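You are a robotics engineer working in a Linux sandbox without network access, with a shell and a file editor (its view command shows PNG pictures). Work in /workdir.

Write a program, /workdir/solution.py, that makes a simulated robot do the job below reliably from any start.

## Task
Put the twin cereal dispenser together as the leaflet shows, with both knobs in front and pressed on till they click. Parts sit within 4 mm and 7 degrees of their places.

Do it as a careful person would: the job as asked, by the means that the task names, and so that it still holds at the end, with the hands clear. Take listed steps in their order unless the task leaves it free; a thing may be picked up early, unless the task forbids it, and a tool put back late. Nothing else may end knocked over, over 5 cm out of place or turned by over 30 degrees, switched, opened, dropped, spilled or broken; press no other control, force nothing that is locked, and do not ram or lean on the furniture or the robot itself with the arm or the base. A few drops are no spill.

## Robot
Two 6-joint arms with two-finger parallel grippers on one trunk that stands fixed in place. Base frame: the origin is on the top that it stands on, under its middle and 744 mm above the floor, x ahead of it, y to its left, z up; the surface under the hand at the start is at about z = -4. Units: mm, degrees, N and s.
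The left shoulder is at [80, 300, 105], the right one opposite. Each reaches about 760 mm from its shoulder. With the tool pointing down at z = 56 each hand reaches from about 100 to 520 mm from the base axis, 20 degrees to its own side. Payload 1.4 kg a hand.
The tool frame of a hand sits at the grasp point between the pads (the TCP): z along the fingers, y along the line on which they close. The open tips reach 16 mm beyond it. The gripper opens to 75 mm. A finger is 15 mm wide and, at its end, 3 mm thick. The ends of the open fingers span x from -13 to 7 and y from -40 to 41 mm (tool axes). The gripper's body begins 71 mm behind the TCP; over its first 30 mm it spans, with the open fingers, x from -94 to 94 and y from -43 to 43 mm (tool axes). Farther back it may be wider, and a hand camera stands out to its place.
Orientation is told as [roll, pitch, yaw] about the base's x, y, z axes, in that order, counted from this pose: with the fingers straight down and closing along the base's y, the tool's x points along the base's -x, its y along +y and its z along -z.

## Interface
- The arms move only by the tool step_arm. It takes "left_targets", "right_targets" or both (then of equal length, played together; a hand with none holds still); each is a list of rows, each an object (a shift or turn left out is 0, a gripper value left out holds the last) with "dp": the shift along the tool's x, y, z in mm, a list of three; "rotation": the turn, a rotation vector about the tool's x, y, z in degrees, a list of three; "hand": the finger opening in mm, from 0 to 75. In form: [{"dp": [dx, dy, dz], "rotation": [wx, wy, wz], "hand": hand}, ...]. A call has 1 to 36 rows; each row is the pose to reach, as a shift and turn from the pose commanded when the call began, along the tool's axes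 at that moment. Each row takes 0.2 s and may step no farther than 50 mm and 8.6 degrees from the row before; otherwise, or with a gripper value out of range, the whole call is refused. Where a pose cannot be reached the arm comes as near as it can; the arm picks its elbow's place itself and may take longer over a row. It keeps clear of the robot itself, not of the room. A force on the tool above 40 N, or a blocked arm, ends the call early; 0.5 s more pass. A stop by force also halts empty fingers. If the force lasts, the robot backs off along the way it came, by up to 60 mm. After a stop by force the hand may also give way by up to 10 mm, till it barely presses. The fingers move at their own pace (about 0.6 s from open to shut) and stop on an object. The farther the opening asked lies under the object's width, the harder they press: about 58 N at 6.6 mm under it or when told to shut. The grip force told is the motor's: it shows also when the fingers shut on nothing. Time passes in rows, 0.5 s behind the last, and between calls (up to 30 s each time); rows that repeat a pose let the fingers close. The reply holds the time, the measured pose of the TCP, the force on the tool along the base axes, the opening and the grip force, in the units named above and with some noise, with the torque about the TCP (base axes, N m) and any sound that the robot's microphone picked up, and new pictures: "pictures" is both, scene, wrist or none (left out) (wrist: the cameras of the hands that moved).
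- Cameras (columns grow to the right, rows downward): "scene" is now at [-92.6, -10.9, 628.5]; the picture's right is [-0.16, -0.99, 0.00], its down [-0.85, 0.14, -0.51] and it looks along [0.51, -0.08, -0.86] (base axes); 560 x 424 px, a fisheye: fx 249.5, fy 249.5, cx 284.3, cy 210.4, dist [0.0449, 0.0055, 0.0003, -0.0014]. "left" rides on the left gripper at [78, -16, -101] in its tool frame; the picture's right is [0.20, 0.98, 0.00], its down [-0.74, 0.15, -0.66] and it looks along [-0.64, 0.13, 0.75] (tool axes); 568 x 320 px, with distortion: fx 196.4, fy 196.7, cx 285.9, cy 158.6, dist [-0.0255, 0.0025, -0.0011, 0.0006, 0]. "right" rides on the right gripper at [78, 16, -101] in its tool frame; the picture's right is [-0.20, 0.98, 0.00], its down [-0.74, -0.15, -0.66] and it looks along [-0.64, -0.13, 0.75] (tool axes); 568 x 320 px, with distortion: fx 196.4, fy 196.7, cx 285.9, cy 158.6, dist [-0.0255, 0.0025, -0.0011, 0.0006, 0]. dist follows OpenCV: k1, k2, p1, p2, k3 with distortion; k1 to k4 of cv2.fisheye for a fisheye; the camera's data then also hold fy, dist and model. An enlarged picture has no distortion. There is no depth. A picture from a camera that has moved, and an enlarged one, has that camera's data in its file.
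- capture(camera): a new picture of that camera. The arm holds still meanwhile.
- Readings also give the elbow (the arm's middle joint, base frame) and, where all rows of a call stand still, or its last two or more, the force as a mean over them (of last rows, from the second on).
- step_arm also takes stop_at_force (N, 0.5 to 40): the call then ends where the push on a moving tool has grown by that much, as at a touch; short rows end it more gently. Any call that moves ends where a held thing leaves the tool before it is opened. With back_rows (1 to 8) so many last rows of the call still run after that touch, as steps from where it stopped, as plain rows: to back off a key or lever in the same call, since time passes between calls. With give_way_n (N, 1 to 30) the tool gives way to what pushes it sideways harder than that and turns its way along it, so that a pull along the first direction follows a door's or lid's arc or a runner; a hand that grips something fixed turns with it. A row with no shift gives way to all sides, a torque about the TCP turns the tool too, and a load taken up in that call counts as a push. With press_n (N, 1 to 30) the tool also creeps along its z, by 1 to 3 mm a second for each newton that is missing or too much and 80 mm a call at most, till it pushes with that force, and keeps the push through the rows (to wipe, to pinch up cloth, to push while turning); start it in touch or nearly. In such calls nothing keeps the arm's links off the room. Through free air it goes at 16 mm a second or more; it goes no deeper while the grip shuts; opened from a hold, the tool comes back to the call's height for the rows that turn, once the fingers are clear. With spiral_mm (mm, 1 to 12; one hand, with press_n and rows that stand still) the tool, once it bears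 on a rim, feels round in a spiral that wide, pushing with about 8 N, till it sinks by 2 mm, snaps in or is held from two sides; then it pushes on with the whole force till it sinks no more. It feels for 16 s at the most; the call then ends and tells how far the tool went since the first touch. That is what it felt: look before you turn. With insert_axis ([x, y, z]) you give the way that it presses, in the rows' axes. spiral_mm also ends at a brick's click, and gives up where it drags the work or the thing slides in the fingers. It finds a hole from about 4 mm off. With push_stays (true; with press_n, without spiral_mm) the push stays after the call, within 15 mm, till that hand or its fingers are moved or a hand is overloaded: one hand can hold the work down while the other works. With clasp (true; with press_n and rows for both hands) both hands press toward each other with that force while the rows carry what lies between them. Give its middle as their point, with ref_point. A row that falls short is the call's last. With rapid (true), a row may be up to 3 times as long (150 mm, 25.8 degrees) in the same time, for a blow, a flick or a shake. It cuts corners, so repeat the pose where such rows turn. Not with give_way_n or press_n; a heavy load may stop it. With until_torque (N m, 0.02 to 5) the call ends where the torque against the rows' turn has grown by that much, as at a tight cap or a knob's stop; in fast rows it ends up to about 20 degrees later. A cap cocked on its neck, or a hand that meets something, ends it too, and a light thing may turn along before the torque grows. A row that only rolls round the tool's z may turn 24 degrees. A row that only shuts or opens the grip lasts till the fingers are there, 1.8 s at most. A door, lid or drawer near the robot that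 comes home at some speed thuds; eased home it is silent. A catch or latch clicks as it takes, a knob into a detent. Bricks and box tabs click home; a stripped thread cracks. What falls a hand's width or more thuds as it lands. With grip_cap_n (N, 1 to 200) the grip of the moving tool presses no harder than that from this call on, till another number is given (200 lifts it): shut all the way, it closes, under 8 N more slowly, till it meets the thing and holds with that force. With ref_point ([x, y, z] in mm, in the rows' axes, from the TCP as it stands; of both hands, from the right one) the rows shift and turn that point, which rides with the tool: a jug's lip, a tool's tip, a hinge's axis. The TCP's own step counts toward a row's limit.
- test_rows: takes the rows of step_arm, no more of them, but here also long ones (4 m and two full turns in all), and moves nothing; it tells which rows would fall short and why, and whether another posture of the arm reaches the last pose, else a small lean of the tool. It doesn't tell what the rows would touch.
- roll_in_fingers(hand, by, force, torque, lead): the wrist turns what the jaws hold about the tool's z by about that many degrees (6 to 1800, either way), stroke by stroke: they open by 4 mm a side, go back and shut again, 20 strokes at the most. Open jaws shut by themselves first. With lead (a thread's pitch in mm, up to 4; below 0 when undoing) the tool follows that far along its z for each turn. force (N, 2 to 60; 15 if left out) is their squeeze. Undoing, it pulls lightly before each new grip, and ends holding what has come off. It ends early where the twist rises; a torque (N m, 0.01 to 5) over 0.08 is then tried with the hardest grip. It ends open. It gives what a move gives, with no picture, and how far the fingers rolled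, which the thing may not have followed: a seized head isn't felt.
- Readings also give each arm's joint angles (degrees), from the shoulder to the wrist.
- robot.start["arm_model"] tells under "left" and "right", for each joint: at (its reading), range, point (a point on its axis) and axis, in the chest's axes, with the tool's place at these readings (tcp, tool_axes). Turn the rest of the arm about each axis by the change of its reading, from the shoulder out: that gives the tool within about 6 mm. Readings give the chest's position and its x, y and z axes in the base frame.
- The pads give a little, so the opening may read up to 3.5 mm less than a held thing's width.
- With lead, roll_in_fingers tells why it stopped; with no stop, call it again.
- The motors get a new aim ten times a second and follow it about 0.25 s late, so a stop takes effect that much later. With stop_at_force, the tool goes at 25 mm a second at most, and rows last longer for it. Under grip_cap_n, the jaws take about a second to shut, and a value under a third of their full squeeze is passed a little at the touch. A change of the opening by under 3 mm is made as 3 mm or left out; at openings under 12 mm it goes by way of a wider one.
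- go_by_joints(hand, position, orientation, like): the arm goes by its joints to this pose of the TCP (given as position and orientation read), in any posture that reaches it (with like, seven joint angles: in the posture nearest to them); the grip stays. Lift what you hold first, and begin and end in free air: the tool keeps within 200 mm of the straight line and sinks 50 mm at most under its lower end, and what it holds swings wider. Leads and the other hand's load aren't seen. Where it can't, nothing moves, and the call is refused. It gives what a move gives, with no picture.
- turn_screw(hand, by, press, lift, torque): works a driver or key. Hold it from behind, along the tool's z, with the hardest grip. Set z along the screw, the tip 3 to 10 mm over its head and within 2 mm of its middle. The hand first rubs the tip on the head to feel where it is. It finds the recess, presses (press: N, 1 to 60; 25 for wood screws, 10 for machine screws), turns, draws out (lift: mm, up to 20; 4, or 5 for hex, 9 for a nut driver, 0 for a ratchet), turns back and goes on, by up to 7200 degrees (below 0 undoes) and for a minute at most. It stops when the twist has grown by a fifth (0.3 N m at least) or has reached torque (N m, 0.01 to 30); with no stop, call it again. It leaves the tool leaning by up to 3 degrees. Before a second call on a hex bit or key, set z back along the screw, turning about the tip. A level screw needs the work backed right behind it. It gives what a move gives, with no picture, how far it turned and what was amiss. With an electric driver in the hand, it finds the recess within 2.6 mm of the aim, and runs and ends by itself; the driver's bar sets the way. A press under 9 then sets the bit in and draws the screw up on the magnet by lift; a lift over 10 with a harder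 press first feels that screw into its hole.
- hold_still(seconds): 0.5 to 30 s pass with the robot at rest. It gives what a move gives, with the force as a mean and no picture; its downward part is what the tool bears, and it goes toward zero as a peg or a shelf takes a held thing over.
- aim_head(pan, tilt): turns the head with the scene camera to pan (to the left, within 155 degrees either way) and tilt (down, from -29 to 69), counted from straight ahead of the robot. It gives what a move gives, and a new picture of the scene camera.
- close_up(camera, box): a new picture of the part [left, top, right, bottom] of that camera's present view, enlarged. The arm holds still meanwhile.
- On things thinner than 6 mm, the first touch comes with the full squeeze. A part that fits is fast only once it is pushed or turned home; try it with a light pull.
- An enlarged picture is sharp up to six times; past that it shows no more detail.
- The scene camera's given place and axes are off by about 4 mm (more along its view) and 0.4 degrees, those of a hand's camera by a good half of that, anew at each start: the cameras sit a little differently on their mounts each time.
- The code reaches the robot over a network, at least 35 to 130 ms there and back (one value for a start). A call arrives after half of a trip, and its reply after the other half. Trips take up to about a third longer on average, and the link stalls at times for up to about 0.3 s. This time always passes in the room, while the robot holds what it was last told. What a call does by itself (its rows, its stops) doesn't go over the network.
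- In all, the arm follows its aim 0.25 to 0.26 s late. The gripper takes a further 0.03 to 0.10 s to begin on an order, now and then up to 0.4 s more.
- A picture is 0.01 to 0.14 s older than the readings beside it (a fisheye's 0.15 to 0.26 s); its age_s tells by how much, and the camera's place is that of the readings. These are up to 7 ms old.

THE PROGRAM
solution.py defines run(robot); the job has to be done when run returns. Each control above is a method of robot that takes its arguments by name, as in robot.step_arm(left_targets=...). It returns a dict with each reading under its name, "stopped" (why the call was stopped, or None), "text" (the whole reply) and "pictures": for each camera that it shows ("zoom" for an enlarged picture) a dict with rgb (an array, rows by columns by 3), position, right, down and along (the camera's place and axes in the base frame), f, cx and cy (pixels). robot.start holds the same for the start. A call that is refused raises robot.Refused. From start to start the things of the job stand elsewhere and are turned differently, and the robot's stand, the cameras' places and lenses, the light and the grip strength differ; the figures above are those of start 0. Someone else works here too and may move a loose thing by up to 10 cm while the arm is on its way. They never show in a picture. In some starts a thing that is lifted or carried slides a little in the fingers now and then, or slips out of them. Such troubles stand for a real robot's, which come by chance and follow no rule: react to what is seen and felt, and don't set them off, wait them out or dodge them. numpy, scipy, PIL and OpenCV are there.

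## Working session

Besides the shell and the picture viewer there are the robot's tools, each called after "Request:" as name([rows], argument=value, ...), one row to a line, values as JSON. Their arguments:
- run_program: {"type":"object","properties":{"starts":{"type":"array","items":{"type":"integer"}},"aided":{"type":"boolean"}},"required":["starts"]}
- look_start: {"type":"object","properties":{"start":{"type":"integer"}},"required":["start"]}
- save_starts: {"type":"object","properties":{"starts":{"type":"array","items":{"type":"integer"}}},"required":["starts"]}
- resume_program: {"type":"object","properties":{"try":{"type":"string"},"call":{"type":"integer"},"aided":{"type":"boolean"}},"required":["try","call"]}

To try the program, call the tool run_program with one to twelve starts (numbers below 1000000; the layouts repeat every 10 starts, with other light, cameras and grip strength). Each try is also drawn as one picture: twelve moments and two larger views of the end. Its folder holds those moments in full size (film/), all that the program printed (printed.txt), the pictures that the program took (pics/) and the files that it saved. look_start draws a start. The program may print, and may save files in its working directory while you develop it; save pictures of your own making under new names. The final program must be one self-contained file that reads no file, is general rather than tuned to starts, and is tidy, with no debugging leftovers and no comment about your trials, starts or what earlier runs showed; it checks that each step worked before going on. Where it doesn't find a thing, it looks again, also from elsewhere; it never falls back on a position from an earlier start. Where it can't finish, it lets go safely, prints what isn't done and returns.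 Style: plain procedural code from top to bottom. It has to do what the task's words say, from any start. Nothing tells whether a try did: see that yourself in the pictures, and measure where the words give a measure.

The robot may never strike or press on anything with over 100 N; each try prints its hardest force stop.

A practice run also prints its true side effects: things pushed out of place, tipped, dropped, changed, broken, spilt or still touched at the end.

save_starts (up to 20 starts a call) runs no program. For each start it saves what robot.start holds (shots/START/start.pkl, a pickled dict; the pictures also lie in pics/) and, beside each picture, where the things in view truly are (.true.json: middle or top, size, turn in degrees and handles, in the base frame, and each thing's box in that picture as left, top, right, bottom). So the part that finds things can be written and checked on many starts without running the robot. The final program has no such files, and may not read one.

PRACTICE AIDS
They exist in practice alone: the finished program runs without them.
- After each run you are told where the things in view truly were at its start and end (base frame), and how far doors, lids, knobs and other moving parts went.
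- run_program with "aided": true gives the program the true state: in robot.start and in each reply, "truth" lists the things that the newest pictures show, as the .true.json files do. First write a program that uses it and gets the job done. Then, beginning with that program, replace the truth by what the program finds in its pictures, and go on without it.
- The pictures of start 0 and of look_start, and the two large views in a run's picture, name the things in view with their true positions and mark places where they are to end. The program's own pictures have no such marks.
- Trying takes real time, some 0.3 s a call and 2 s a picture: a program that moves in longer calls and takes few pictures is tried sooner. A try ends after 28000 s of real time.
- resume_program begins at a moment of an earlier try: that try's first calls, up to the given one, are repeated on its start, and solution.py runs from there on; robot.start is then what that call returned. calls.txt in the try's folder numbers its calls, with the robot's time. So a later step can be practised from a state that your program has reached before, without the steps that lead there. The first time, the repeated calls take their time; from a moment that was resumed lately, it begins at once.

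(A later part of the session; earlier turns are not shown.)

View /workdir/v/a.png

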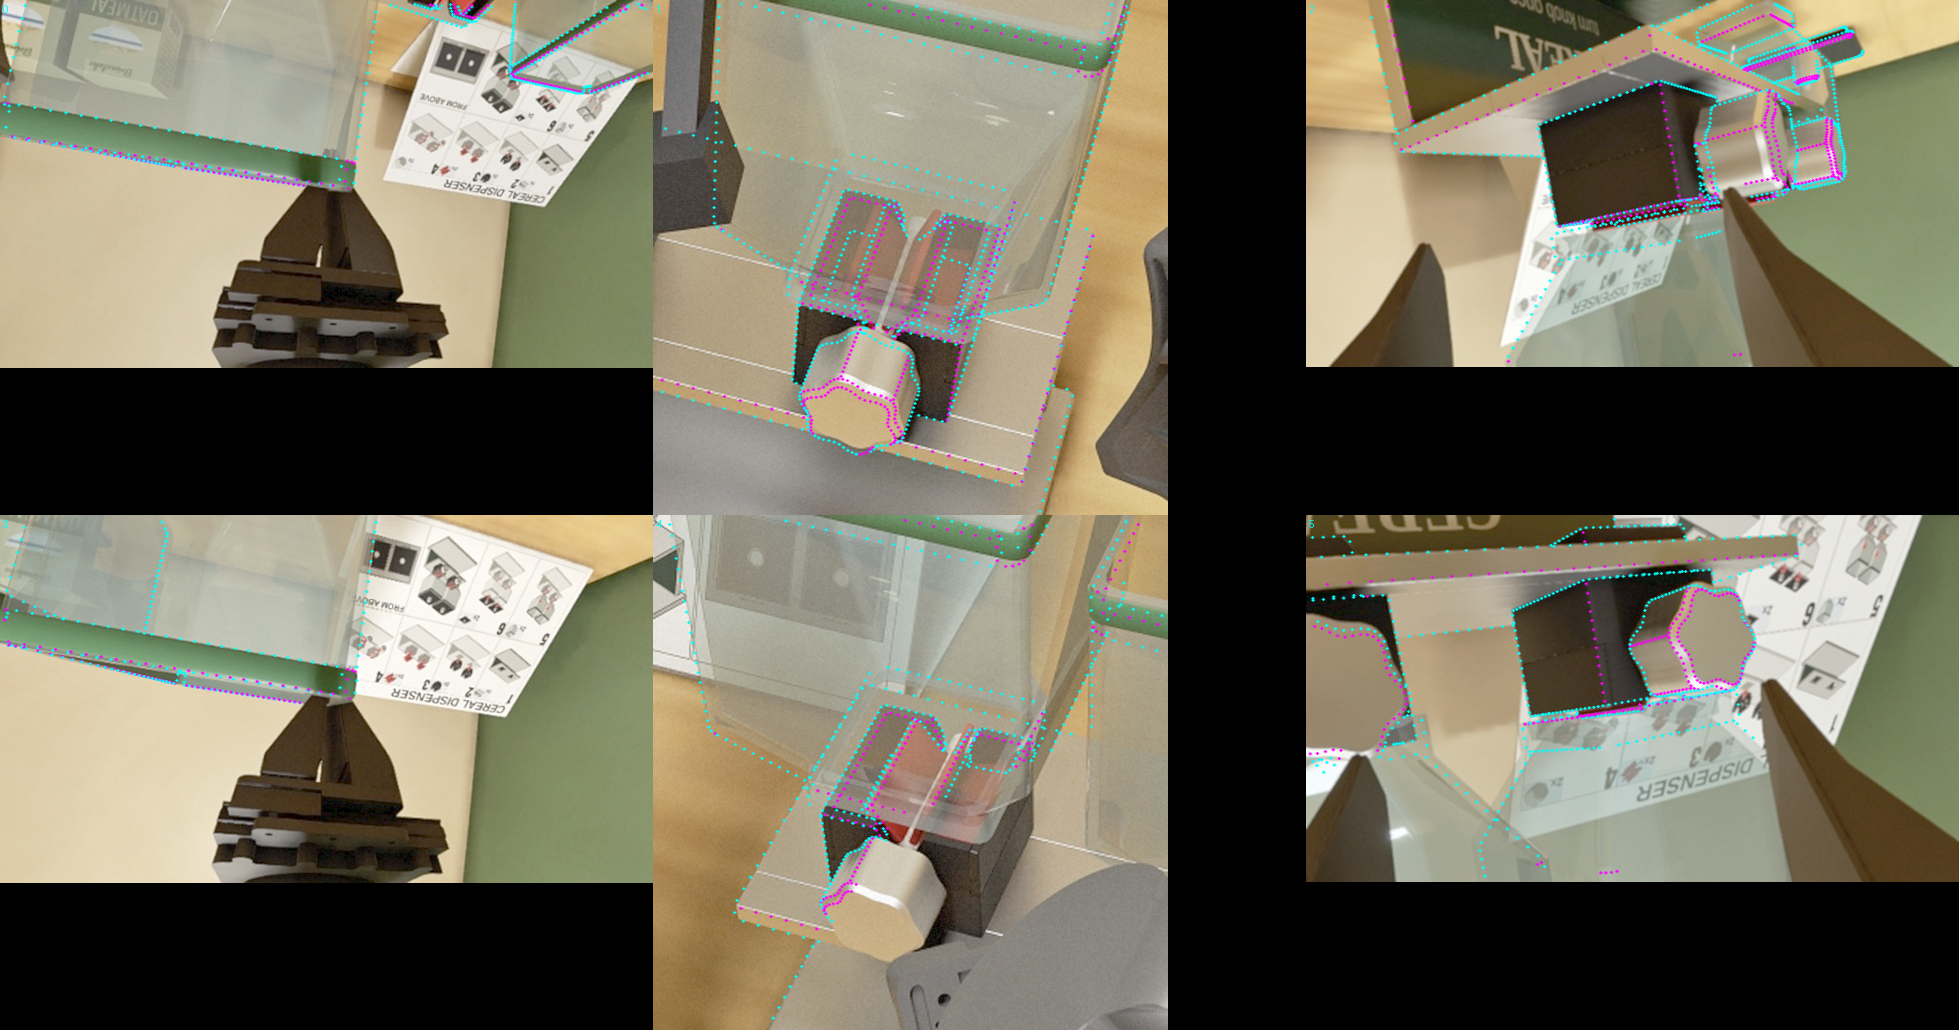

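View /workdir/v/b.png

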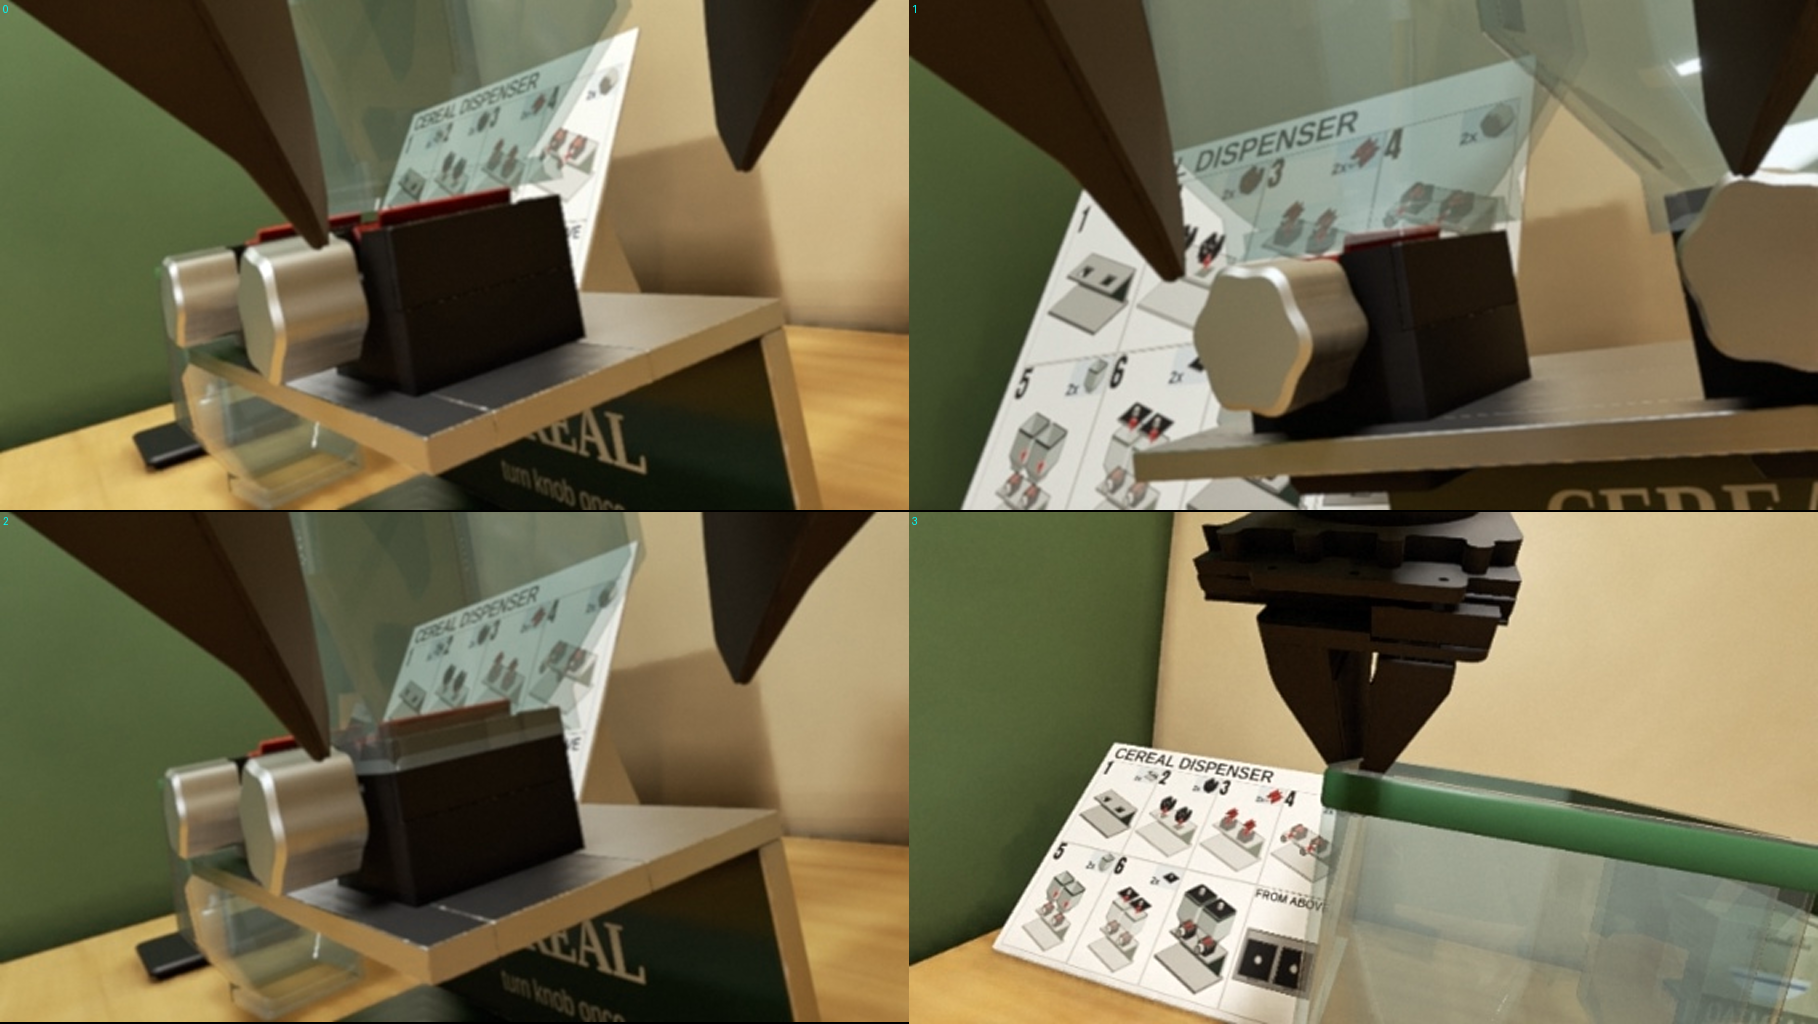

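```bash
cd /workdir && wc -l src/* && cat src/a_geom.py src/b_shapes.py src/c_parts.py
```

```text
   63 src/a_geom.py
   69 src/b_shapes.py
   49 src/c_parts.py
  180 src/d_fit.py
   87 src/e_arm.py
  124 src/f_robot.py
  119 src/g_find.py
  133 src/h_plan.py
  127 src/i_move.py
  180 src/j_job.py
 1131 total
"""Assembles the twin cereal dispenser: chutes, wheels, knobs, hoppers, lids.

Units are mm, degrees and N. A pose is a 4 x 4 matrix. Every part has x pointing
from the dispenser's front to its back and z up.
"""
import itertools

import cv2
import numpy as np
from scipy.spatial import ConvexHull
from scipy.spatial.transform import Rotation

# ---------------------------------------------------------------- geometry

DOWN = np.diag([-1.0, 1.0, -1.0])
norm = np.linalg.norm


def rot(vector):
    return cv2.Rodrigues(np.radians(np.asarray(vector, float)))[0]


def rotvec(matrix):
    return Rotation.from_matrix(matrix[:3, :3]).as_rotvec(degrees=True)


def pose(position=(0, 0, 0), turn=(0, 0, 0)):
    result = np.eye(4)
    result[:3, :3] = turn if np.ndim(turn) == 2 else rot(turn)
    result[:3, 3] = position
    return result


def inv(T):
    return pose(-T[:3, :3].T @ T[:3, 3], T[:3, :3].T)


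def apply(T, points):
    return np.asarray(points, float) @ T[:3, :3].T + T[:3, 3]


def offset(A, B):
    """Shift and turn that lead from A to B, in A's axes."""
    D = inv(A) @ B
    return np.r_[D[:3, 3], rotvec(D)]


def moved(T, change):
    return T @ pose(change[:3], change[3:])


def tool_pose(position, heading=0.0, lean=0.0):
    """Fingers down, then leaned to point towards the heading."""
    return pose(position, rot([0, 0, heading]) @ rot([0, -lean, 0]) @ DOWN)


def bearing(vector):
    return np.degrees(np.arctan2(vector[1], vector[0]))


def wrapped(angle, period=360.0):
    return (angle + period / 2) % period - period / 2


# ---------------------------------------------------------------- shapes

def box(xs, ys, zs):
    return np.array(list(itertools.product(xs, ys, zs)), float)


def ring(radius, level, count=24):
    """A circle about z."""
    a = np.arange(count) * 2 * np.pi / count
    return np.c_[radius * np.cos(a), radius * np.sin(a), np.full(count, level)]


def rounded_square(half, corner, level):
    arc = ring(corner, level, 16)[:5] + [half - corner, half - corner, 0]
    return np.vstack(around(arc, 4))


def around(points, count, axis=(0, 0, 1)):
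    return [points @ rot(np.multiply(axis, 360 * k / count)).T for k in range(count)]


def along_x(*rings):
    return np.vstack(rings)[:, [2, 0, 1]]


def depth_in(solids, points):
    """How deep the points lie in a union of convex solids; below zero outside."""
    return np.max([-(points @ s[:, :3].T + s[:, 3]).max(-1) for s in solids], axis=0)


def surface_points(bodies, spacing):
    """Points spread over the faces of convex bodies."""
    points = []
    for corners in bodies:
        for triangle in corners[ConvexHull(corners).simplices]:
            n = int(np.ceil(1.5 * norm(triangle - np.roll(triangle, 1, 0), axis=1).max() / spacing))
            points += [np.array([i, j, n - i - j]) @ triangle / n for i in range(n + 1) for j in range(n + 1 - i)]
    points = np.vstack(list(bodies) + points)
    return points[np.unique((points / spacing).round(), axis=0, return_index=True)[1]]


def make_shape(bodies, spacing, clear=()):
    """Convex bodies as planes, with samples along the edges of their union."""
    solids, samples = [], []
    for corners in bodies:
        hull = ConvexHull(corners)
        solids.append(np.unique(hull.equations.round(5), axis=0))
        for face, others in enumerate(hull.neighbors):
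            for k, other in enumerate(others):
                n1, n2 = hull.equations[face, :3], hull.equations[other, :3]
                a, b = corners[np.delete(hull.simplices[face], k)]
                length = norm(b - a)
                if other < face or n1 @ n2 > 0.9995 or length < 1.5:
                    continue
                count = max(1, round(length / spacing))
                for s in (np.arange(count) + 0.5) / count:
                    samples.append(np.r_[a + s * (b - a), (b - a) / length, n1, n2])
    point, tangent, n1, n2 = np.split(np.array(samples), 4, axis=1)
    circle = ring(0.25, 0, 24) @ rot([0, 0, 7])
    probes = point + circle[:, :1, None] * n1 + circle[:, 1:2, None] * np.cross(tangent, n1)
    filled = (depth_in(solids, probes) > 0).sum(0)
    shared = np.sum([depth_in([s], point) > -0.05 for s in solids], axis=0) > 1
    keep = ~shared | (filled < 11)
    return {'point': point[keep], 'tangent': tangent[keep], 'n1': n1[keep], 'n2': n2[keep],
            'solids': solids, 'bodies': bodies, 'spacing': spacing, 'corners': np.vstack(bodies),
            'surface': surface_points(bodies, 4 + 2 * spacing),
            'opaque': [k for k in range(len(bodies)) if k not in clear]}


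# ---------------------------------------------------------------- the parts

HOLES = ((-8.0, 64.5), (-8.0, -64.5))


def stand_bodies():
    (x, y), half, plate = HOLES[0], 24.4, (106, 113)
    bars = [box((x - half, x + half), ys, plate) for ys in ((-126, -y - half), (half - y, y - half), (y + half, 126))]
    return bars + [box((-50.6, x - half), (-126, 126), plate), box((x + half, 75), (-126, 126), plate),
                   box((63, 75), (-124.3, 124.3), (12, 106)), box((-80, 80), (-135, 135), (0, 12))]


def chute_bodies():
    outline = ((5.7, 18.5), (25.9, 18.5), (25.9, 62), (9, 62), (5.7, 55))
    cheek = np.array([[x, y, z] for x in (25.6, 29) for y, z in outline])
    half = [box((-29, 29), (25.9, 29), (18.5, 62)), box((25.6, 29), (-5.7, 5.7), (18.5, 40.2)), cheek, cheek * [1, -1, 1]]
    return [body for one in half for body in around(one, 2)] + around(box((-22.9, 20), (20, 22.9), (0, 18.5)), 4)


def wheel_bodies():
    shaft = along_x(ring(3.6, -51.3), ring(5.05, -49.8), ring(5.05, 32.65))
    return around(box((-23.3, 23.3), (3, 22.8), (-1.4, 1.4)), 6, (1, 0, 0)) + [shaft]


def knob_bodies():
    angles = np.radians([-30, -10, 0, 10, 30])
    lobe = [[x, r * np.cos(a), r * np.sin(a)] for x, radius in ((-12, 17.2), (-10, 19.2), (12, 19.2))
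            for a, r in zip(angles, radius - 1.85 * (1 - np.cos(6 * angles)))]
    return around(np.array(lobe + [[-12, -4, 0], [12, -4, 0]]), 6, (1, 0, 0))


def hopper_bodies():
    funnel = np.vstack([rounded_square(54, 5, 141), rounded_square(54, 5, 50), rounded_square(31, 4, 11.7)])
    collar = np.vstack([rounded_square(32.5, 3, 0), rounded_square(32.5, 3, 11.7)])
    return around(box((51.5, 55), (-48, 48), (141, 150)), 4) + [funnel, collar]


def lid_bodies():
    return [np.vstack([rounded_square(56, 6.8, 7), rounded_square(56, 6.8, 10), rounded_square(54, 4.8, 12)]),
            np.vstack([rounded_square(50, 4, 0), rounded_square(50, 4, 7)]),
            np.vstack([ring(12.8, 12), ring(12.8, 31), ring(10.8, 33)])]


SHAPES = {'stand': make_shape(stand_bodies(), 6), 'chute': make_shape(chute_bodies(), 3),
          'wheel': make_shape(wheel_bodies(), 3), 'knob': make_shape(knob_bodies(), 2),
          'hopper': make_shape(hopper_bodies(), 4, clear=(4, 5)), 'lid': make_shape(lid_bodies(), 4)}
REST_HEIGHT = {'wheel': 20.5, 'knob': 16.7}
TURNS_ALIKE = {'stand': 1, 'chute': 2, 'wheel': 1, 'knob': 1, 'hopper': 4, 'lid': 4}
```

```bash
cd /workdir && cat src/d_fit.py src/e_arm.py
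```

```text
# ---------------------------------------------------------------- fitting shapes to pictures

def make_frame(T, parent=None, shape=None):
    return {'T': T, 'parent': parent, 'shape': shape}


def lineage(frame):
    return [] if frame is None else [frame] + lineage(frame['parent'])


def where(frame):
    return np.eye(4) if frame is None else where(frame['parent']) @ frame['T']


def attach(frame, parent):
    frame.update(T=inv(where(parent)) @ where(frame), parent=parent)


def told_pose(picture):
    axes = np.c_[picture['right'], picture['down'], picture['along']]
    return pose(picture['position'], Rotation.from_matrix(axes).as_matrix())


def make_view(picture, camera):
    """A picture with its camera's frame and its slopes of brightness and colour."""
    rgb = cv2.GaussianBlur(np.asarray(picture['rgb'], np.float32), (0, 0), 0.9)
    mixed = rgb @ np.float32([[0.33, 0.7, 0.35], [0.34, -0.7, 0.35], [0.33, 0, -0.7]])
    level = 8 * (cv2.GaussianBlur(mixed[..., 0], (0, 0), 6)[..., None] + 25)
    slopes = [cv2.Sobel(mixed, cv2.CV_32F, *order) / level for order in ((1, 0), (0, 1))]
    return dict(picture, camera=camera, smooth=rgb, slopes=slopes, size=np.array(rgb.shape[1::-1]))


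def project(view, points):
    """Pixels of points given in the world."""
    p = apply(inv(where(view['camera'])), points)
    xy = p[..., :2] / np.maximum(p[..., 2:], 1.0)
    r = np.maximum(norm(xy, axis=-1, keepdims=True), 1e-9)
    if view.get('model') == 'fisheye':
        a = np.arctan(r)
        xy = xy * a * np.polyval(list(view['dist'])[::-1] + [1], a * a) / r
    elif 'dist' in view:
        k1, k2, p1, p2, k3 = view['dist']
        r2, skew = np.minimum(r * r, 5), np.array([p2, p1])
        xy = xy * (np.polyval([k3, k2, k1, 1], r2) + 2 * (np.clip(xy, -3, 3) @ skew)[..., None]) + r2 * skew
    return xy * [view['f'], view.get('fy', view['f'])] + [view['cx'], view['cy']]


def in_picture(view, pixels, border=3):
    return ((pixels > border) & (pixels < view['size'] - 1 - border)).all(-1)


def hidden(frame, points, eye, grown):
    """Which points the frame's shape, grown by so much, hides from the eye."""
    back = inv(where(frame))
    points, eye = apply(back, points), apply(back, eye)
    result = np.zeros(len(points), bool)
    for solid in (frame['shape']['solids'][k] for k in frame['shape']['opaque']):
        start = points @ solid[:, :3].T + solid[:, 3] - grown
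        rate = (eye - points) @ solid[:, :3].T + 1e-9
        enters = np.where(rate < 0, -start / rate, 0).max(1, initial=0)
        leaves = np.where(rate > 0, -start / rate, 1).min(1, initial=1)
        result |= enters < leaves
    return result


def visible_edges(view, frame, blockers=()):
    """Edge samples in view: world points, pixels, outward normals, and which form an outline."""
    shape, T = frame['shape'], where(frame)
    eye = where(view['camera'])[:3, 3]
    sight = apply(inv(T), eye) - shape['point']
    front1, front2 = (shape['n1'] * sight).sum(1) > 0, (shape['n2'] * sight).sum(1) > 0
    sharp = (shape['n1'] * shape['n2']).sum(1) < 0.82
    chosen = np.flatnonzero((front1 != front2) | (front1 & sharp))
    points = apply(T, shape['point'][chosen])
    pixels = project(view, points)
    run = project(view, points + 0.1 * shape['tangent'][chosen] @ T[:3, :3].T) - pixels
    length = norm(run, axis=1) + 1e-9
    normals = run[:, ::-1] * [1, -1] / length[:, None]
    outward = project(view, points + 0.1 * (shape['n1'] + shape['n2'])[chosen] @ T[:3, :3].T) - pixels
    normals *= np.where((outward * normals).sum(1) < 0, -1, 1)[:, None]
    keep = in_picture(view, pixels) & (length > 0.03 * view['f'] / norm(points - eye, axis=1))
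    keep &= ~hidden(frame, points, eye, -0.2)
    for other in blockers:
        if other is not frame:
            keep[keep] = ~hidden(other, points[keep], eye, other['shape'].get('grown', -0.2))
    return points[keep], pixels[keep], normals[keep], (front1 != front2)[chosen][keep]


def sample(image, pixels):
    pixels = pixels.astype(np.float32)
    return cv2.remap(image, pixels[..., 0], pixels[..., 1], cv2.INTER_LINEAR)


def edges_nearby(view, pixels, normals, reach, count=5):
    """Offsets and strengths of the clearest edges that cross each normal."""
    steps = np.arange(-reach, reach + 1)
    line = pixels[:, None] + steps[:, None] * normals[:, None]
    tangents = normals[:, ::-1] * [1, -1]
    gx, gy = (np.mean([sample(slope, line + s * tangents[:, None]) for s in (-2, 0, 2)], axis=0)
              for slope in view['slopes'])
    nx, ny = normals.T[..., None, None]
    across, lengthwise = norm(gx * nx + gy * ny, axis=2), norm(gx * ny - gy * nx, axis=2)
    before, here, after = across[:, :-2], across[:, 1:-1], across[:, 2:]
    bend = np.maximum(2 * here - before - after, 1e-9)
    power = np.clip(np.minimum(here - 1.5 * lengthwise[:, 1:-1], 4 * bend), 0, None)
    power = power * ((here > before) & (here >= after))
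    best = np.argsort(-power, axis=1)[:, :count]
    power = np.take_along_axis(power, best, 1)
    places = np.take_along_axis(steps[1:-1] + np.clip((after - before) / (2 * bend), -1, 1), best, 1)
    return places, 0.7 * power ** 2 / (power ** 2 + 0.012 ** 2) + 0.3 * power / (power + 0.06)


def pixel_rates(view, frame, points, pixels, free):
    """How the pixels move with each free coordinate, per unit of its spread."""
    per_mm = np.stack([(project(view, points + 0.01 * axis) - pixels) * 100 for axis in np.eye(3)], axis=2)
    columns = []
    for loose, spread in free:
        sign = sum(f is loose for f in lineage(frame)) - sum(f is loose for f in lineage(view['camera']))
        T = where(loose)
        shifts = np.broadcast_to(T[:3, :3], (len(points), 3, 3))
        turns = np.radians(np.cross(T[:3, :3].T, (points - T[:3, 3])[:, None])).transpose(0, 2, 1)
        columns.append(sign * per_mm @ np.concatenate([shifts, turns], axis=2) @ spread)
    return np.concatenate(columns, axis=2)


def gather_edges(views, frames, free, blockers, width):
    """For all samples: rates, offsets and strengths of edges nearby, in units of their precision."""
    rows = []
    for view, (index, frame) in itertools.product(views, enumerate(frames)):
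        points, pixels, normals, outline = visible_edges(view, frame, blockers)
        if len(points) < 4:
            continue
        rates = np.einsum('na,nak->nk', normals, pixel_rates(view, frame, points, pixels, free))
        scale = view['f'] / apply(inv(where(view['camera'])), points)[:, 2:]
        unit = np.hypot(0.5, 0.3 * scale)
        reach = np.percentile(width * norm(rates, axis=1) + 4 * unit[:, 0], 80)
        places, strength = edges_nearby(view, pixels, normals, int(np.clip(reach, 5, 70)))
        weight = np.where(outline, 1.0, 0.6) * frame['shape']['spacing'] / 12
        rows.append((rates / unit, places / unit, strength, weight, np.full(len(points), index)))
    return [np.concatenate(column) for column in zip(*rows)]


def settle_on_edges(edges, here, guesses, blur):
    """Draws each guess to the edges near it, ever more sharply; gives the best one."""
    rates, places, strength, weight, _ = edges
    for sigma in np.r_[np.geomspace(max(blur, 1.2), 1.2, 9), 1.2, 1.2]:
        shift = (guesses - here) @ rates.T
        match = strength * np.exp(-0.5 * ((places - shift[..., None]) / sigma) ** 2)
        share = match ** 2 / (0.03 + (match ** 2).sum(2, keepdims=True)) * (weight[:, None] * 1.2 / sigma)
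        stiffness = (rates.T * share.sum(2)[:, None]) @ rates
        pull = (share * places).sum(2) @ rates + stiffness @ here
        stiffness += np.eye(len(here))
        guesses = np.linalg.solve(stiffness, pull[..., None])[..., 0]
    best = np.argmax(3 * match.max(2) @ weight - 0.5 * (guesses ** 2).sum(1))
    return guesses[best], match[best].max(1), stiffness[best]


def fit(views, frames, free, blockers=(), tries=40):
    """Moves the free frames, each within its spread, till the shapes' edges lie on the pictures'.

    Gives the share of each shape's visible edges that were found, and each free frame's covariance.
    """
    free = [(frame, np.diag(spread) if np.ndim(spread) == 1 else spread) for frame, spread in free]
    origins = [frame['T'] for frame, _ in free]
    here = np.zeros(6 * len(free))
    for width, count in ((2.5, tries), (0.6, tries // 3), (0.0, 0)) if tries else ((0.0, 0),):
        edges = gather_edges(views, frames, free, blockers, width)
        if not edges:
            return np.zeros(len(frames)), [spread @ spread.T for _, spread in free]
        guesses = here + 0.4 * width * np.random.default_rng(count).normal(size=(count + 1, len(here)))
        guesses[0] = here
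        blur = 0.2 * width * np.median(norm(edges[0], axis=1))
        here, match, stiffness = settle_on_edges(edges, here, guesses, blur)
        for (frame, spread), origin, change in zip(free, origins, here.reshape(-1, 6)):
            frame['T'] = moved(origin, spread @ change)
    weight, index = edges[3:]
    found = np.bincount(index, weight * match, len(frames)) / (np.bincount(index, weight, len(frames)) + 0.5)
    left = np.linalg.inv(stiffness).reshape(len(free), 6, len(free), 6)
    return found, [spread @ left[k, :, k] @ spread.T for k, (_, spread) in enumerate(free)]

# ---------------------------------------------------------------- the arms

BASE = {'left': np.array([60.0, 300.0, 105.0]), 'right': np.array([60.0, -300.0, 105.0])}
OTHER = {'left': 'right', 'right': 'left'}
JOINT_AXES = (2, 1, 1, 1, 0, 2)
LINKS = np.array([[20, 0, 0], [0, 0, 264], [-60, 0, 245], [0, 0, 74], [0, 0, 0], [44, 0, 166.4]])
LIMITS = np.array([[-140, 140], [-88, 118], [14, 175], [-88, 88], [-88, 88], [-118, 118]], float)
MASSES = np.triu(np.ones((6, 7))) * [0, 0, 1.2, 1.0, 0, 0.5, 0.5]


def link_poses(side, angles):
    """Poses of the six links, each at its joint, and of the tool; angles may be a batch."""
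    angles = np.radians(angles)
    T, poses = pose(BASE[side]), []
    for k, axis in enumerate(JOINT_AXES):
        i, j = (axis + 1) % 3, (axis + 2) % 3
        turn = np.tile(np.eye(4), angles.shape[:-1] + (1, 1))
        turn[..., i, i] = turn[..., j, j] = np.cos(angles[..., k])
        turn[..., j, i], turn[..., i, j] = np.sin(angles[..., k]), -np.sin(angles[..., k])
        poses.append(T @ turn)
        T = poses[-1] @ pose(LINKS[k])
    return np.stack(poses + [T], axis=-3)


def forward(side, angles):
    return link_poses(side, angles)[..., 6, :, :]


def joint_axes(links):
    return np.stack([links[..., k, :3, axis] for k, axis in enumerate(JOINT_AXES)], axis=-2)


def joints_for(side, T):
    """Joint angles for a tool pose or a batch of them; beyond reach the elbow leaves its range."""
    R = T[..., :3, :3]
    wrist = T[..., :3, 3] - R @ LINKS[5] - BASE[side]
    heading = np.arctan2(wrist[..., 1], wrist[..., 0])
    c, s = np.cos(heading)[..., None], np.sin(heading)[..., None]
    ahead, aside = c * R[..., 0, :] + s * R[..., 1, :], c * R[..., 1, :] - s * R[..., 0, :]
    pitch = np.arctan2(ahead[..., 2], R[..., 2, 2]) % (2 * np.pi)
    out = norm(wrist[..., :2], axis=-1) - LINKS[0, 0] - LINKS[3, 2] * np.sin(pitch)
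    up = wrist[..., 2] - LINKS[3, 2] * np.cos(pitch)
    upper, fore = norm(LINKS[1]), norm(LINKS[2])
    bend = np.arccos(np.clip((out ** 2 + up ** 2 - upper ** 2 - fore ** 2) / (2 * upper * fore), -1, 1))
    shoulder = np.arctan2(out, up) - np.arctan2(fore * np.sin(bend), upper + fore * np.cos(bend))
    elbow = bend - np.arctan2(LINKS[2, 0], LINKS[2, 2])
    return np.degrees(np.stack([heading, shoulder, elbow, pitch - shoulder - elbow,
                                -np.arcsin(np.clip(aside[..., 2], -1, 1)),
                                np.arctan2(aside[..., 0], aside[..., 1])], axis=-1))


def joint_room(angles):
    """Degrees left to the nearest joint limit; a nearly straight elbow counts as a limit."""
    room = np.minimum(angles - LIMITS[:, 0], LIMITS[:, 1] - angles)
    return np.minimum(room.min(-1), (angles[..., 2] - 20) / 2)


def true_pose(side, errors, angles):
    """The tool's pose for motor angles, given errors of base, joint zeros, joint flex and tool."""
    links = link_poses(side, angles)
    origins = links[..., :3, 3]
    levers = MASSES @ origins - MASSES.sum(1)[:, None] * origins[..., :6, :]
    moments = np.cross(levers, joint_axes(links))[..., 2] / [1, 1000, 600, 150, 80, 30]
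    return pose(errors[:3]) @ moved(forward(side, angles + errors[3:9] + errors[9:15] * moments), errors[15:])


def finger_shape(sign):
    levels = [box(xs, ys, (z,)) for xs, ys, z in (
        ((-6.1, 5.4), (0, 2.8), 14.5), ((-26.8, 6.8), (0, 6.45), -12.6), ((-53, 6.8), (2.1, 18.7), -42),
        ((-94, 8), (3, 29), -60), ((-94, 8), (3, 29), -73))]
    bodies = [np.vstack(part) * [1, sign, 1] for part in (levels[:2], levels[1:3], levels[2:])]
    return dict(make_shape(bodies, 2), grown=1.0)


def palm_shape(side):
    camera = box((-11, 11), (-13, 13), (-11, 11)) @ rot([0, 40, 0]) + [88, -18 if side == 'left' else 18, -108]
    bodies = [np.vstack([camera, [-15, 0, -120]]), box((-95, 10), (-49, 49), (-96, -72)),
              box((-95, -74), (-17, 17), (-121, -96)), np.vstack([ring(32, -96, 8), ring(32, -205, 8)]) - [44, 0, 0]]
    return dict(make_shape(bodies, 6, clear=(0,)), grown=3.0)


def link_shapes():
    bodies = [[np.vstack([ring(52, -105, 8), ring(52, 40, 8)])], [box((-33, 33), (-42, 42), (-30, 298))],
              [box((-90, 33), (-40, 40), (-33, 33)), box((-90, -30), (-35, 35), (0, 275))],
              [box((-32, 32), (-35, 35), (-30, 60)), box((-110, -20), (-33, 33), (40, 110))]]
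    return [dict(make_shape(link, 10), grown=5.0) for link in bodies]
```

```bash
cd /workdir && cat src/f_robot.py src/g_find.py
```

```text
# ---------------------------------------------------------------- readings and pictures

ERROR_SPREAD = np.r_[15, 15, 15, 1.2, 1.2, 1.8, 3, 2, 3, [1.0] * 6, 1.5, 1.5, 1.5, 0.3, 0.3, 0.3]
ERROR_DRIFT = np.r_[0.7, 0.7, 0.7, [0.25] * 6, [0.0] * 6, 0.3, 0.3, 0.3, 0.05, 0.05, 0.05]
TIP_ERROR = 7.0
SEEN = 0.3


class Setback(Exception):
    """A step did not work out."""


def make_arm(side):
    hand = make_frame(np.eye(4), None, palm_shape(side))
    return {'side': side, 'hand': hand, 'fingers': [make_frame(np.eye(4), hand, finger_shape(s)) for s in (1, -1)],
            'links': [make_frame(np.eye(4), None, shape) for shape in link_shapes()],
            'errors': np.zeros(len(ERROR_SPREAD)), 'doubt': np.diag(ERROR_SPREAD ** 2), 'looked_at': np.zeros(6),
            'sag': np.zeros(6), 'adrift': True, 'load': None}


def make_job(robot):
    mast = make_frame(np.eye(4), None, make_shape([box((-100, 45), (-45, 45), (0, 560))], 12))
    job = {'robot': robot, 'arms': {side: make_arm(side) for side in BASE}, 'things': [], 'fixtures': [mast],
           'cameras': {}, 'heard': '', 'dice': np.random.default_rng(1)}
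    take_readings(job, robot.start)
    for name, picture in robot.start['pictures'].items():
        camera = make_frame(told_pose(picture))
        if name in BASE:
            attach(camera, job['arms'][name]['hand'])
        job['cameras'][name] = make_view(picture, camera)
    for arm in job['arms'].values():
        spread = hand_spread(arm)
        learn_errors(arm, np.linalg.inv(np.linalg.inv(spread @ spread.T) + np.diag([1, 1, 1, 0, 0, 0]) / TIP_ERROR ** 2))
        arm['command'] = arm['angles']
    return job


def place_arm(arm):
    arm['hand']['T'] = true_pose(arm['side'], arm['errors'], arm['angles'])
    arm['posture'] = joints_for(arm['side'], arm['hand']['T'])
    for finger, sign in zip(arm['fingers'], (1, -1)):
        finger['T'] = pose([0, sign * arm['gap'] / 2, 0])
    for link, T in zip(arm['links'], link_poses(arm['side'], arm['posture'])):
        link['T'] = T


def take_readings(job, reply):
    for side, arm in job['arms'].items():
        if side + '_position' in reply:
            turn = Rotation.from_euler('xyz', reply[side + '_orientation'], degrees=True).as_matrix() @ DOWN
            arm.update(angles=joints_for(side, pose(reply[side + '_position'], turn)),
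                       gap=reply[side + '_finger_gap'], force=np.array(reply[side + '_wrist_force']))
            place_arm(arm)


def call(job, control, **arguments):
    reply = getattr(job['robot'], control)(**arguments)
    take_readings(job, reply)
    job['heard'] += str(reply.get('heard', ''))
    return reply


def limbs(arm):
    return arm['links'] + [arm['hand']] + arm['fingers']


def everything(job):
    return job['things'] + [frame for arm in job['arms'].values() for frame in limbs(arm)]


def extent(frame, margin):
    """Corners of a box round a frame's shape, in the world."""
    corners = frame['shape']['corners']
    return apply(where(frame), box(*zip(corners.min(0) - margin, corners.max(0) + margin)))


def take_view(job, name, points=None):
    """A new picture of a camera, enlarged round the points where these are given and in view."""
    wide = job['cameras'][name]
    if points is not None:
        pixels = np.clip(project(wide, points), 0, wide['size'])
        if np.ptp(pixels, axis=0).min() > 12 and np.ptp(pixels, axis=0).max() < 280:
            reply = call(job, 'close_up', camera=name, box=np.r_[pixels.min(0), pixels.max(0)].tolist())
            return make_view(reply['pictures']['zoom'], wide['camera'])
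    return make_view(call(job, 'capture', camera=name)['pictures'][name], wide['camera'])


def hand_spread(arm):
    """How far the hand may be from where the arm's errors, as known so far, put it."""
    way = min(1.0, 0.03 + norm(arm['angles'] - arm['looked_at']) / 25)
    arm.update(doubt=arm['doubt'] + way * np.diag(ERROR_DRIFT ** 2), looked_at=arm['angles'])
    nudged = [true_pose(arm['side'], errors, arm['angles']) for errors in arm['errors'] + 0.01 * np.eye(len(ERROR_SPREAD))]
    arm['rates'] = np.array([offset(arm['hand']['T'], T) * 100 for T in nudged]).T
    return np.linalg.cholesky(arm['rates'] @ arm['doubt'] @ arm['rates'].T)


def learn_errors(arm, covariance):
    """A Kalman step that takes the hand's pose as seen over into the arm's errors."""
    expected = arm['rates'] @ arm['doubt'] @ arm['rates'].T
    gain = arm['doubt'] @ arm['rates'].T @ np.linalg.inv(expected)
    for _ in range(3):
        arm['errors'] += gain @ offset(true_pose(arm['side'], arm['errors'], arm['angles']), arm['hand']['T'])
    arm['doubt'] -= gain @ (expected - covariance) @ gain.T


def measure(job, views, subjects, tries=90):
    """Fits the subjects, each (thing, spread), and the hands that took the views.

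    Tells whether the first subject was seen; if it was not, nothing is changed.
    """
    arms = [arm for arm in job['arms'].values() if any(view['camera']['parent'] is arm['hand'] for view in views)]
    free = [(arm['hand'], hand_spread(arm)) for arm in arms] + subjects
    before = [frame['T'] for frame, _ in free]
    things = [subjects[0][0]] + [thing for thing in job['things'] if thing is not subjects[0][0]]
    found, covariances = fit(views, things, free, everything(job), tries)
    if found[0] < SEEN:
        for (frame, _), T in zip(free, before):
            frame['T'] = T
        return False
    for arm, covariance in zip(arms, covariances):
        learn_errors(arm, covariance)
        place_arm(arm)
    return True

# ---------------------------------------------------------------- finding things

TABLE_X, TABLE_Y = (40, 660), (-500, 740)
ON_TABLE = np.array([1.0, 1.0, 0.0, 0.0, 0.0, 1.0])


def table_grid(step):
    return box(np.arange(*TABLE_X, step), np.arange(*TABLE_Y, step), (0,))


def cells_of(view, points):
    """Row and column of the pixel that each point falls on, or of the nearest border pixel."""
    pixels = np.clip(project(view, points) + 0.5, 0, view['size'] - 1).astype(int)
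    return pixels[..., 1], pixels[..., 0]


def uncovered(view, frames):
    """Mask of the picture without its border and without what the frames' shapes cover."""
    mask = np.zeros(view['size'][::-1], np.uint8)
    mask[2:-2, 2:-2] = 1
    for frame in frames:
        for k in frame['shape']['opaque']:
            corners = apply(where(frame), frame['shape']['bodies'][k])
            if apply(inv(where(view['camera'])), corners)[:, 2].min() > 20:
                cv2.fillConvexPoly(mask, cv2.convexHull(project(view, corners).astype(np.int32)), 0)
    return cv2.erode(mask, np.ones((5, 5))) > 0


def has_colour_of(view, kind):
    """Mask of the pixels whose colour, compared with the table's, may be that of this kind."""
    spots = box(range(140, 500, 15), range(-380, 620, 15), (0,))
    table = np.median(view['smooth'][cells_of(view, spots[in_picture(view, project(view, spots))])], axis=0)
    red, green, blue = ((view['smooth'] + 4) / (table + 4)).transpose(2, 0, 1)
    if kind == 'table':
        return (red > 0.5) & (abs(green / red - 0.95) < 0.17) & (blue < 1.3 * red)
    if kind == 'wheel':
        return (green < 0.6 * red) & (red > 0.2)
    return green < 0.5 if kind in ('chute', 'lid') else green > 0.3


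def edge_maps(view, reach):
    """For 16 directions: how much more of an edge there is near each pixel than in other directions."""
    gx, gy = view['slopes']
    maps = []
    for angle in np.arange(16) * np.pi / 16:
        c, s = np.cos(angle), np.sin(angle)
        power = np.clip(norm(gx * c + gy * s, axis=2) - 2.5 * norm(gx * s - gy * c, axis=2), 0, None)
        near = cv2.dilate(power ** 2 / (power ** 2 + 0.012 ** 2), np.ones((2 * reach + 1,) * 2))
        maps.append(cv2.GaussianBlur(near, (0, 0), 0.5 * reach))
    return np.array(maps) - np.mean(maps, axis=0)


def likely_poses(job, view, kind, rest):
    """Tries a kind's outline, in one way of resting, all over the table; gives scores and poses."""
    probe = make_frame(rest, None, SHAPES[kind])
    surface = apply(rest, probe['shape']['surface'])
    step = max(3.0, norm(surface[:, :2], axis=1).max() / 11)
    free = uncovered(view, everything(job))
    coloured = free & has_colour_of(view, kind)
    spots = table_grid(step)
    for fixture in job['fixtures']:
        spots = spots[depth_in(fixture['shape']['solids'], apply(inv(where(fixture)), spots + [0, 0, 10])) < 0]
    spots = spots[in_picture(view, project(view, spots + surface.mean(0)))]
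    if len(spots) < 20:
        return []
    maps = free * edge_maps(view, max(1, round(0.6 * step * view['f'] / norm(spots.mean(0) - where(view['camera'])[:3, 3]))))
    cells = cells_of(view, spots[:, None] + surface[::len(surface) // 40])
    spots = spots[(coloured[cells].mean(1) > 0.45) & (maps.max(0)[cells].mean(1) > 0.2)]
    beside = cells_of(view, spots[:, None] + ring(11 * step + 14, 8, 16))
    spots = spots[(free & has_colour_of(view, 'table'))[beside].sum(1) > (0.7 if kind == 'knob' else 0.3) * free[beside].sum(1)]
    patch = np.unique(spots // (20 * step), axis=0, return_inverse=True)[1].ravel()
    results = []
    for group in (spots[patch == k] for k in np.unique(patch)):
        for heading in np.arange(0, 360 / TURNS_ALIKE[kind], 15 if kind == 'knob' else 7.5):
            probe['T'] = pose(group.mean(0), [0, 0, heading]) @ rest
            points, _, normals, _ = visible_edges(view, probe)
            if len(points) >= 30:
                few = np.linspace(0, len(points) - 1, 100).astype(int)
                bins = np.round(bearing(normals[few].T) * 16 / 180).astype(int) % 16
                scores = maps[(bins, *cells_of(view, points[few] + (group - group.mean(0))[:, None]))].mean(1)
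                results.append((scores.max(), pose(group[scores.argmax()], [0, 0, heading]) @ rest))
    return sorted(results, key=lambda result: -result[0])


def best_fit(job, views, thing, poses, spread):
    """Leaves the thing where a fit from one of the poses finds most of its edges; gives that share."""
    results = []
    for thing['T'] in poses:
        results.append((fit(views, [thing], [(thing, spread)], everything(job))[0][0], thing['T']))
    share, thing['T'] = max(results, key=lambda result: result[0])
    return share


def search(job, views, name, kind, count):
    """Adds things of a kind that the views show, each checked in an enlarged picture."""
    reach = np.ptp(SHAPES[kind]['corners'], axis=0)[:2].max()
    candidates = []
    for view in views:
        tried = []
        for score, T in likely_poses(job, view, kind, pose([0, 0, REST_HEIGHT.get(kind, 0)])):
            if len(tried) < 5 and all(norm(T[:3, 3] - other[:3, 3]) > reach / 3 for other in tried):
                tried.append(T)
                thing = dict(make_frame(T, None, SHAPES[kind]), kind=kind)
                share = best_fit(job, [view], thing, [T], [2 + reach / 50, 2 + reach / 50, 0, 0, 0, 4])
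                candidates.append((score + share, thing))
    for merit, thing in sorted(candidates, key=lambda candidate: -candidate[0])[:8]:
        taken = any(norm(where(other)[:2, 3] - thing['T'][:2, 3]) < reach / 2 + 15 for other in job['things'])
        if taken or sum(other['kind'] == kind for other in job['things']) >= count:
            continue
        view = take_view(job, name, extent(thing, 12))
        turned = [moved(thing['T'], [0, 0, 0, 0, 0, turn]) for turn in range(0, 360 // TURNS_ALIKE[kind], 30 if kind == 'knob' else 90)]
        if best_fit(job, [view], thing, turned, [3, 3, 0, 0, 0, 6]) > 0.35:
            job['things'].append(dict(thing, view=view))


def survey(job):
    """Enlarged pictures of the table's right, middle and left from the head."""
    return [take_view(job, 'scene', box((110, 560), (y - 210, y + 210), (0, 100))) for y in (-240, 110, 470)]
```

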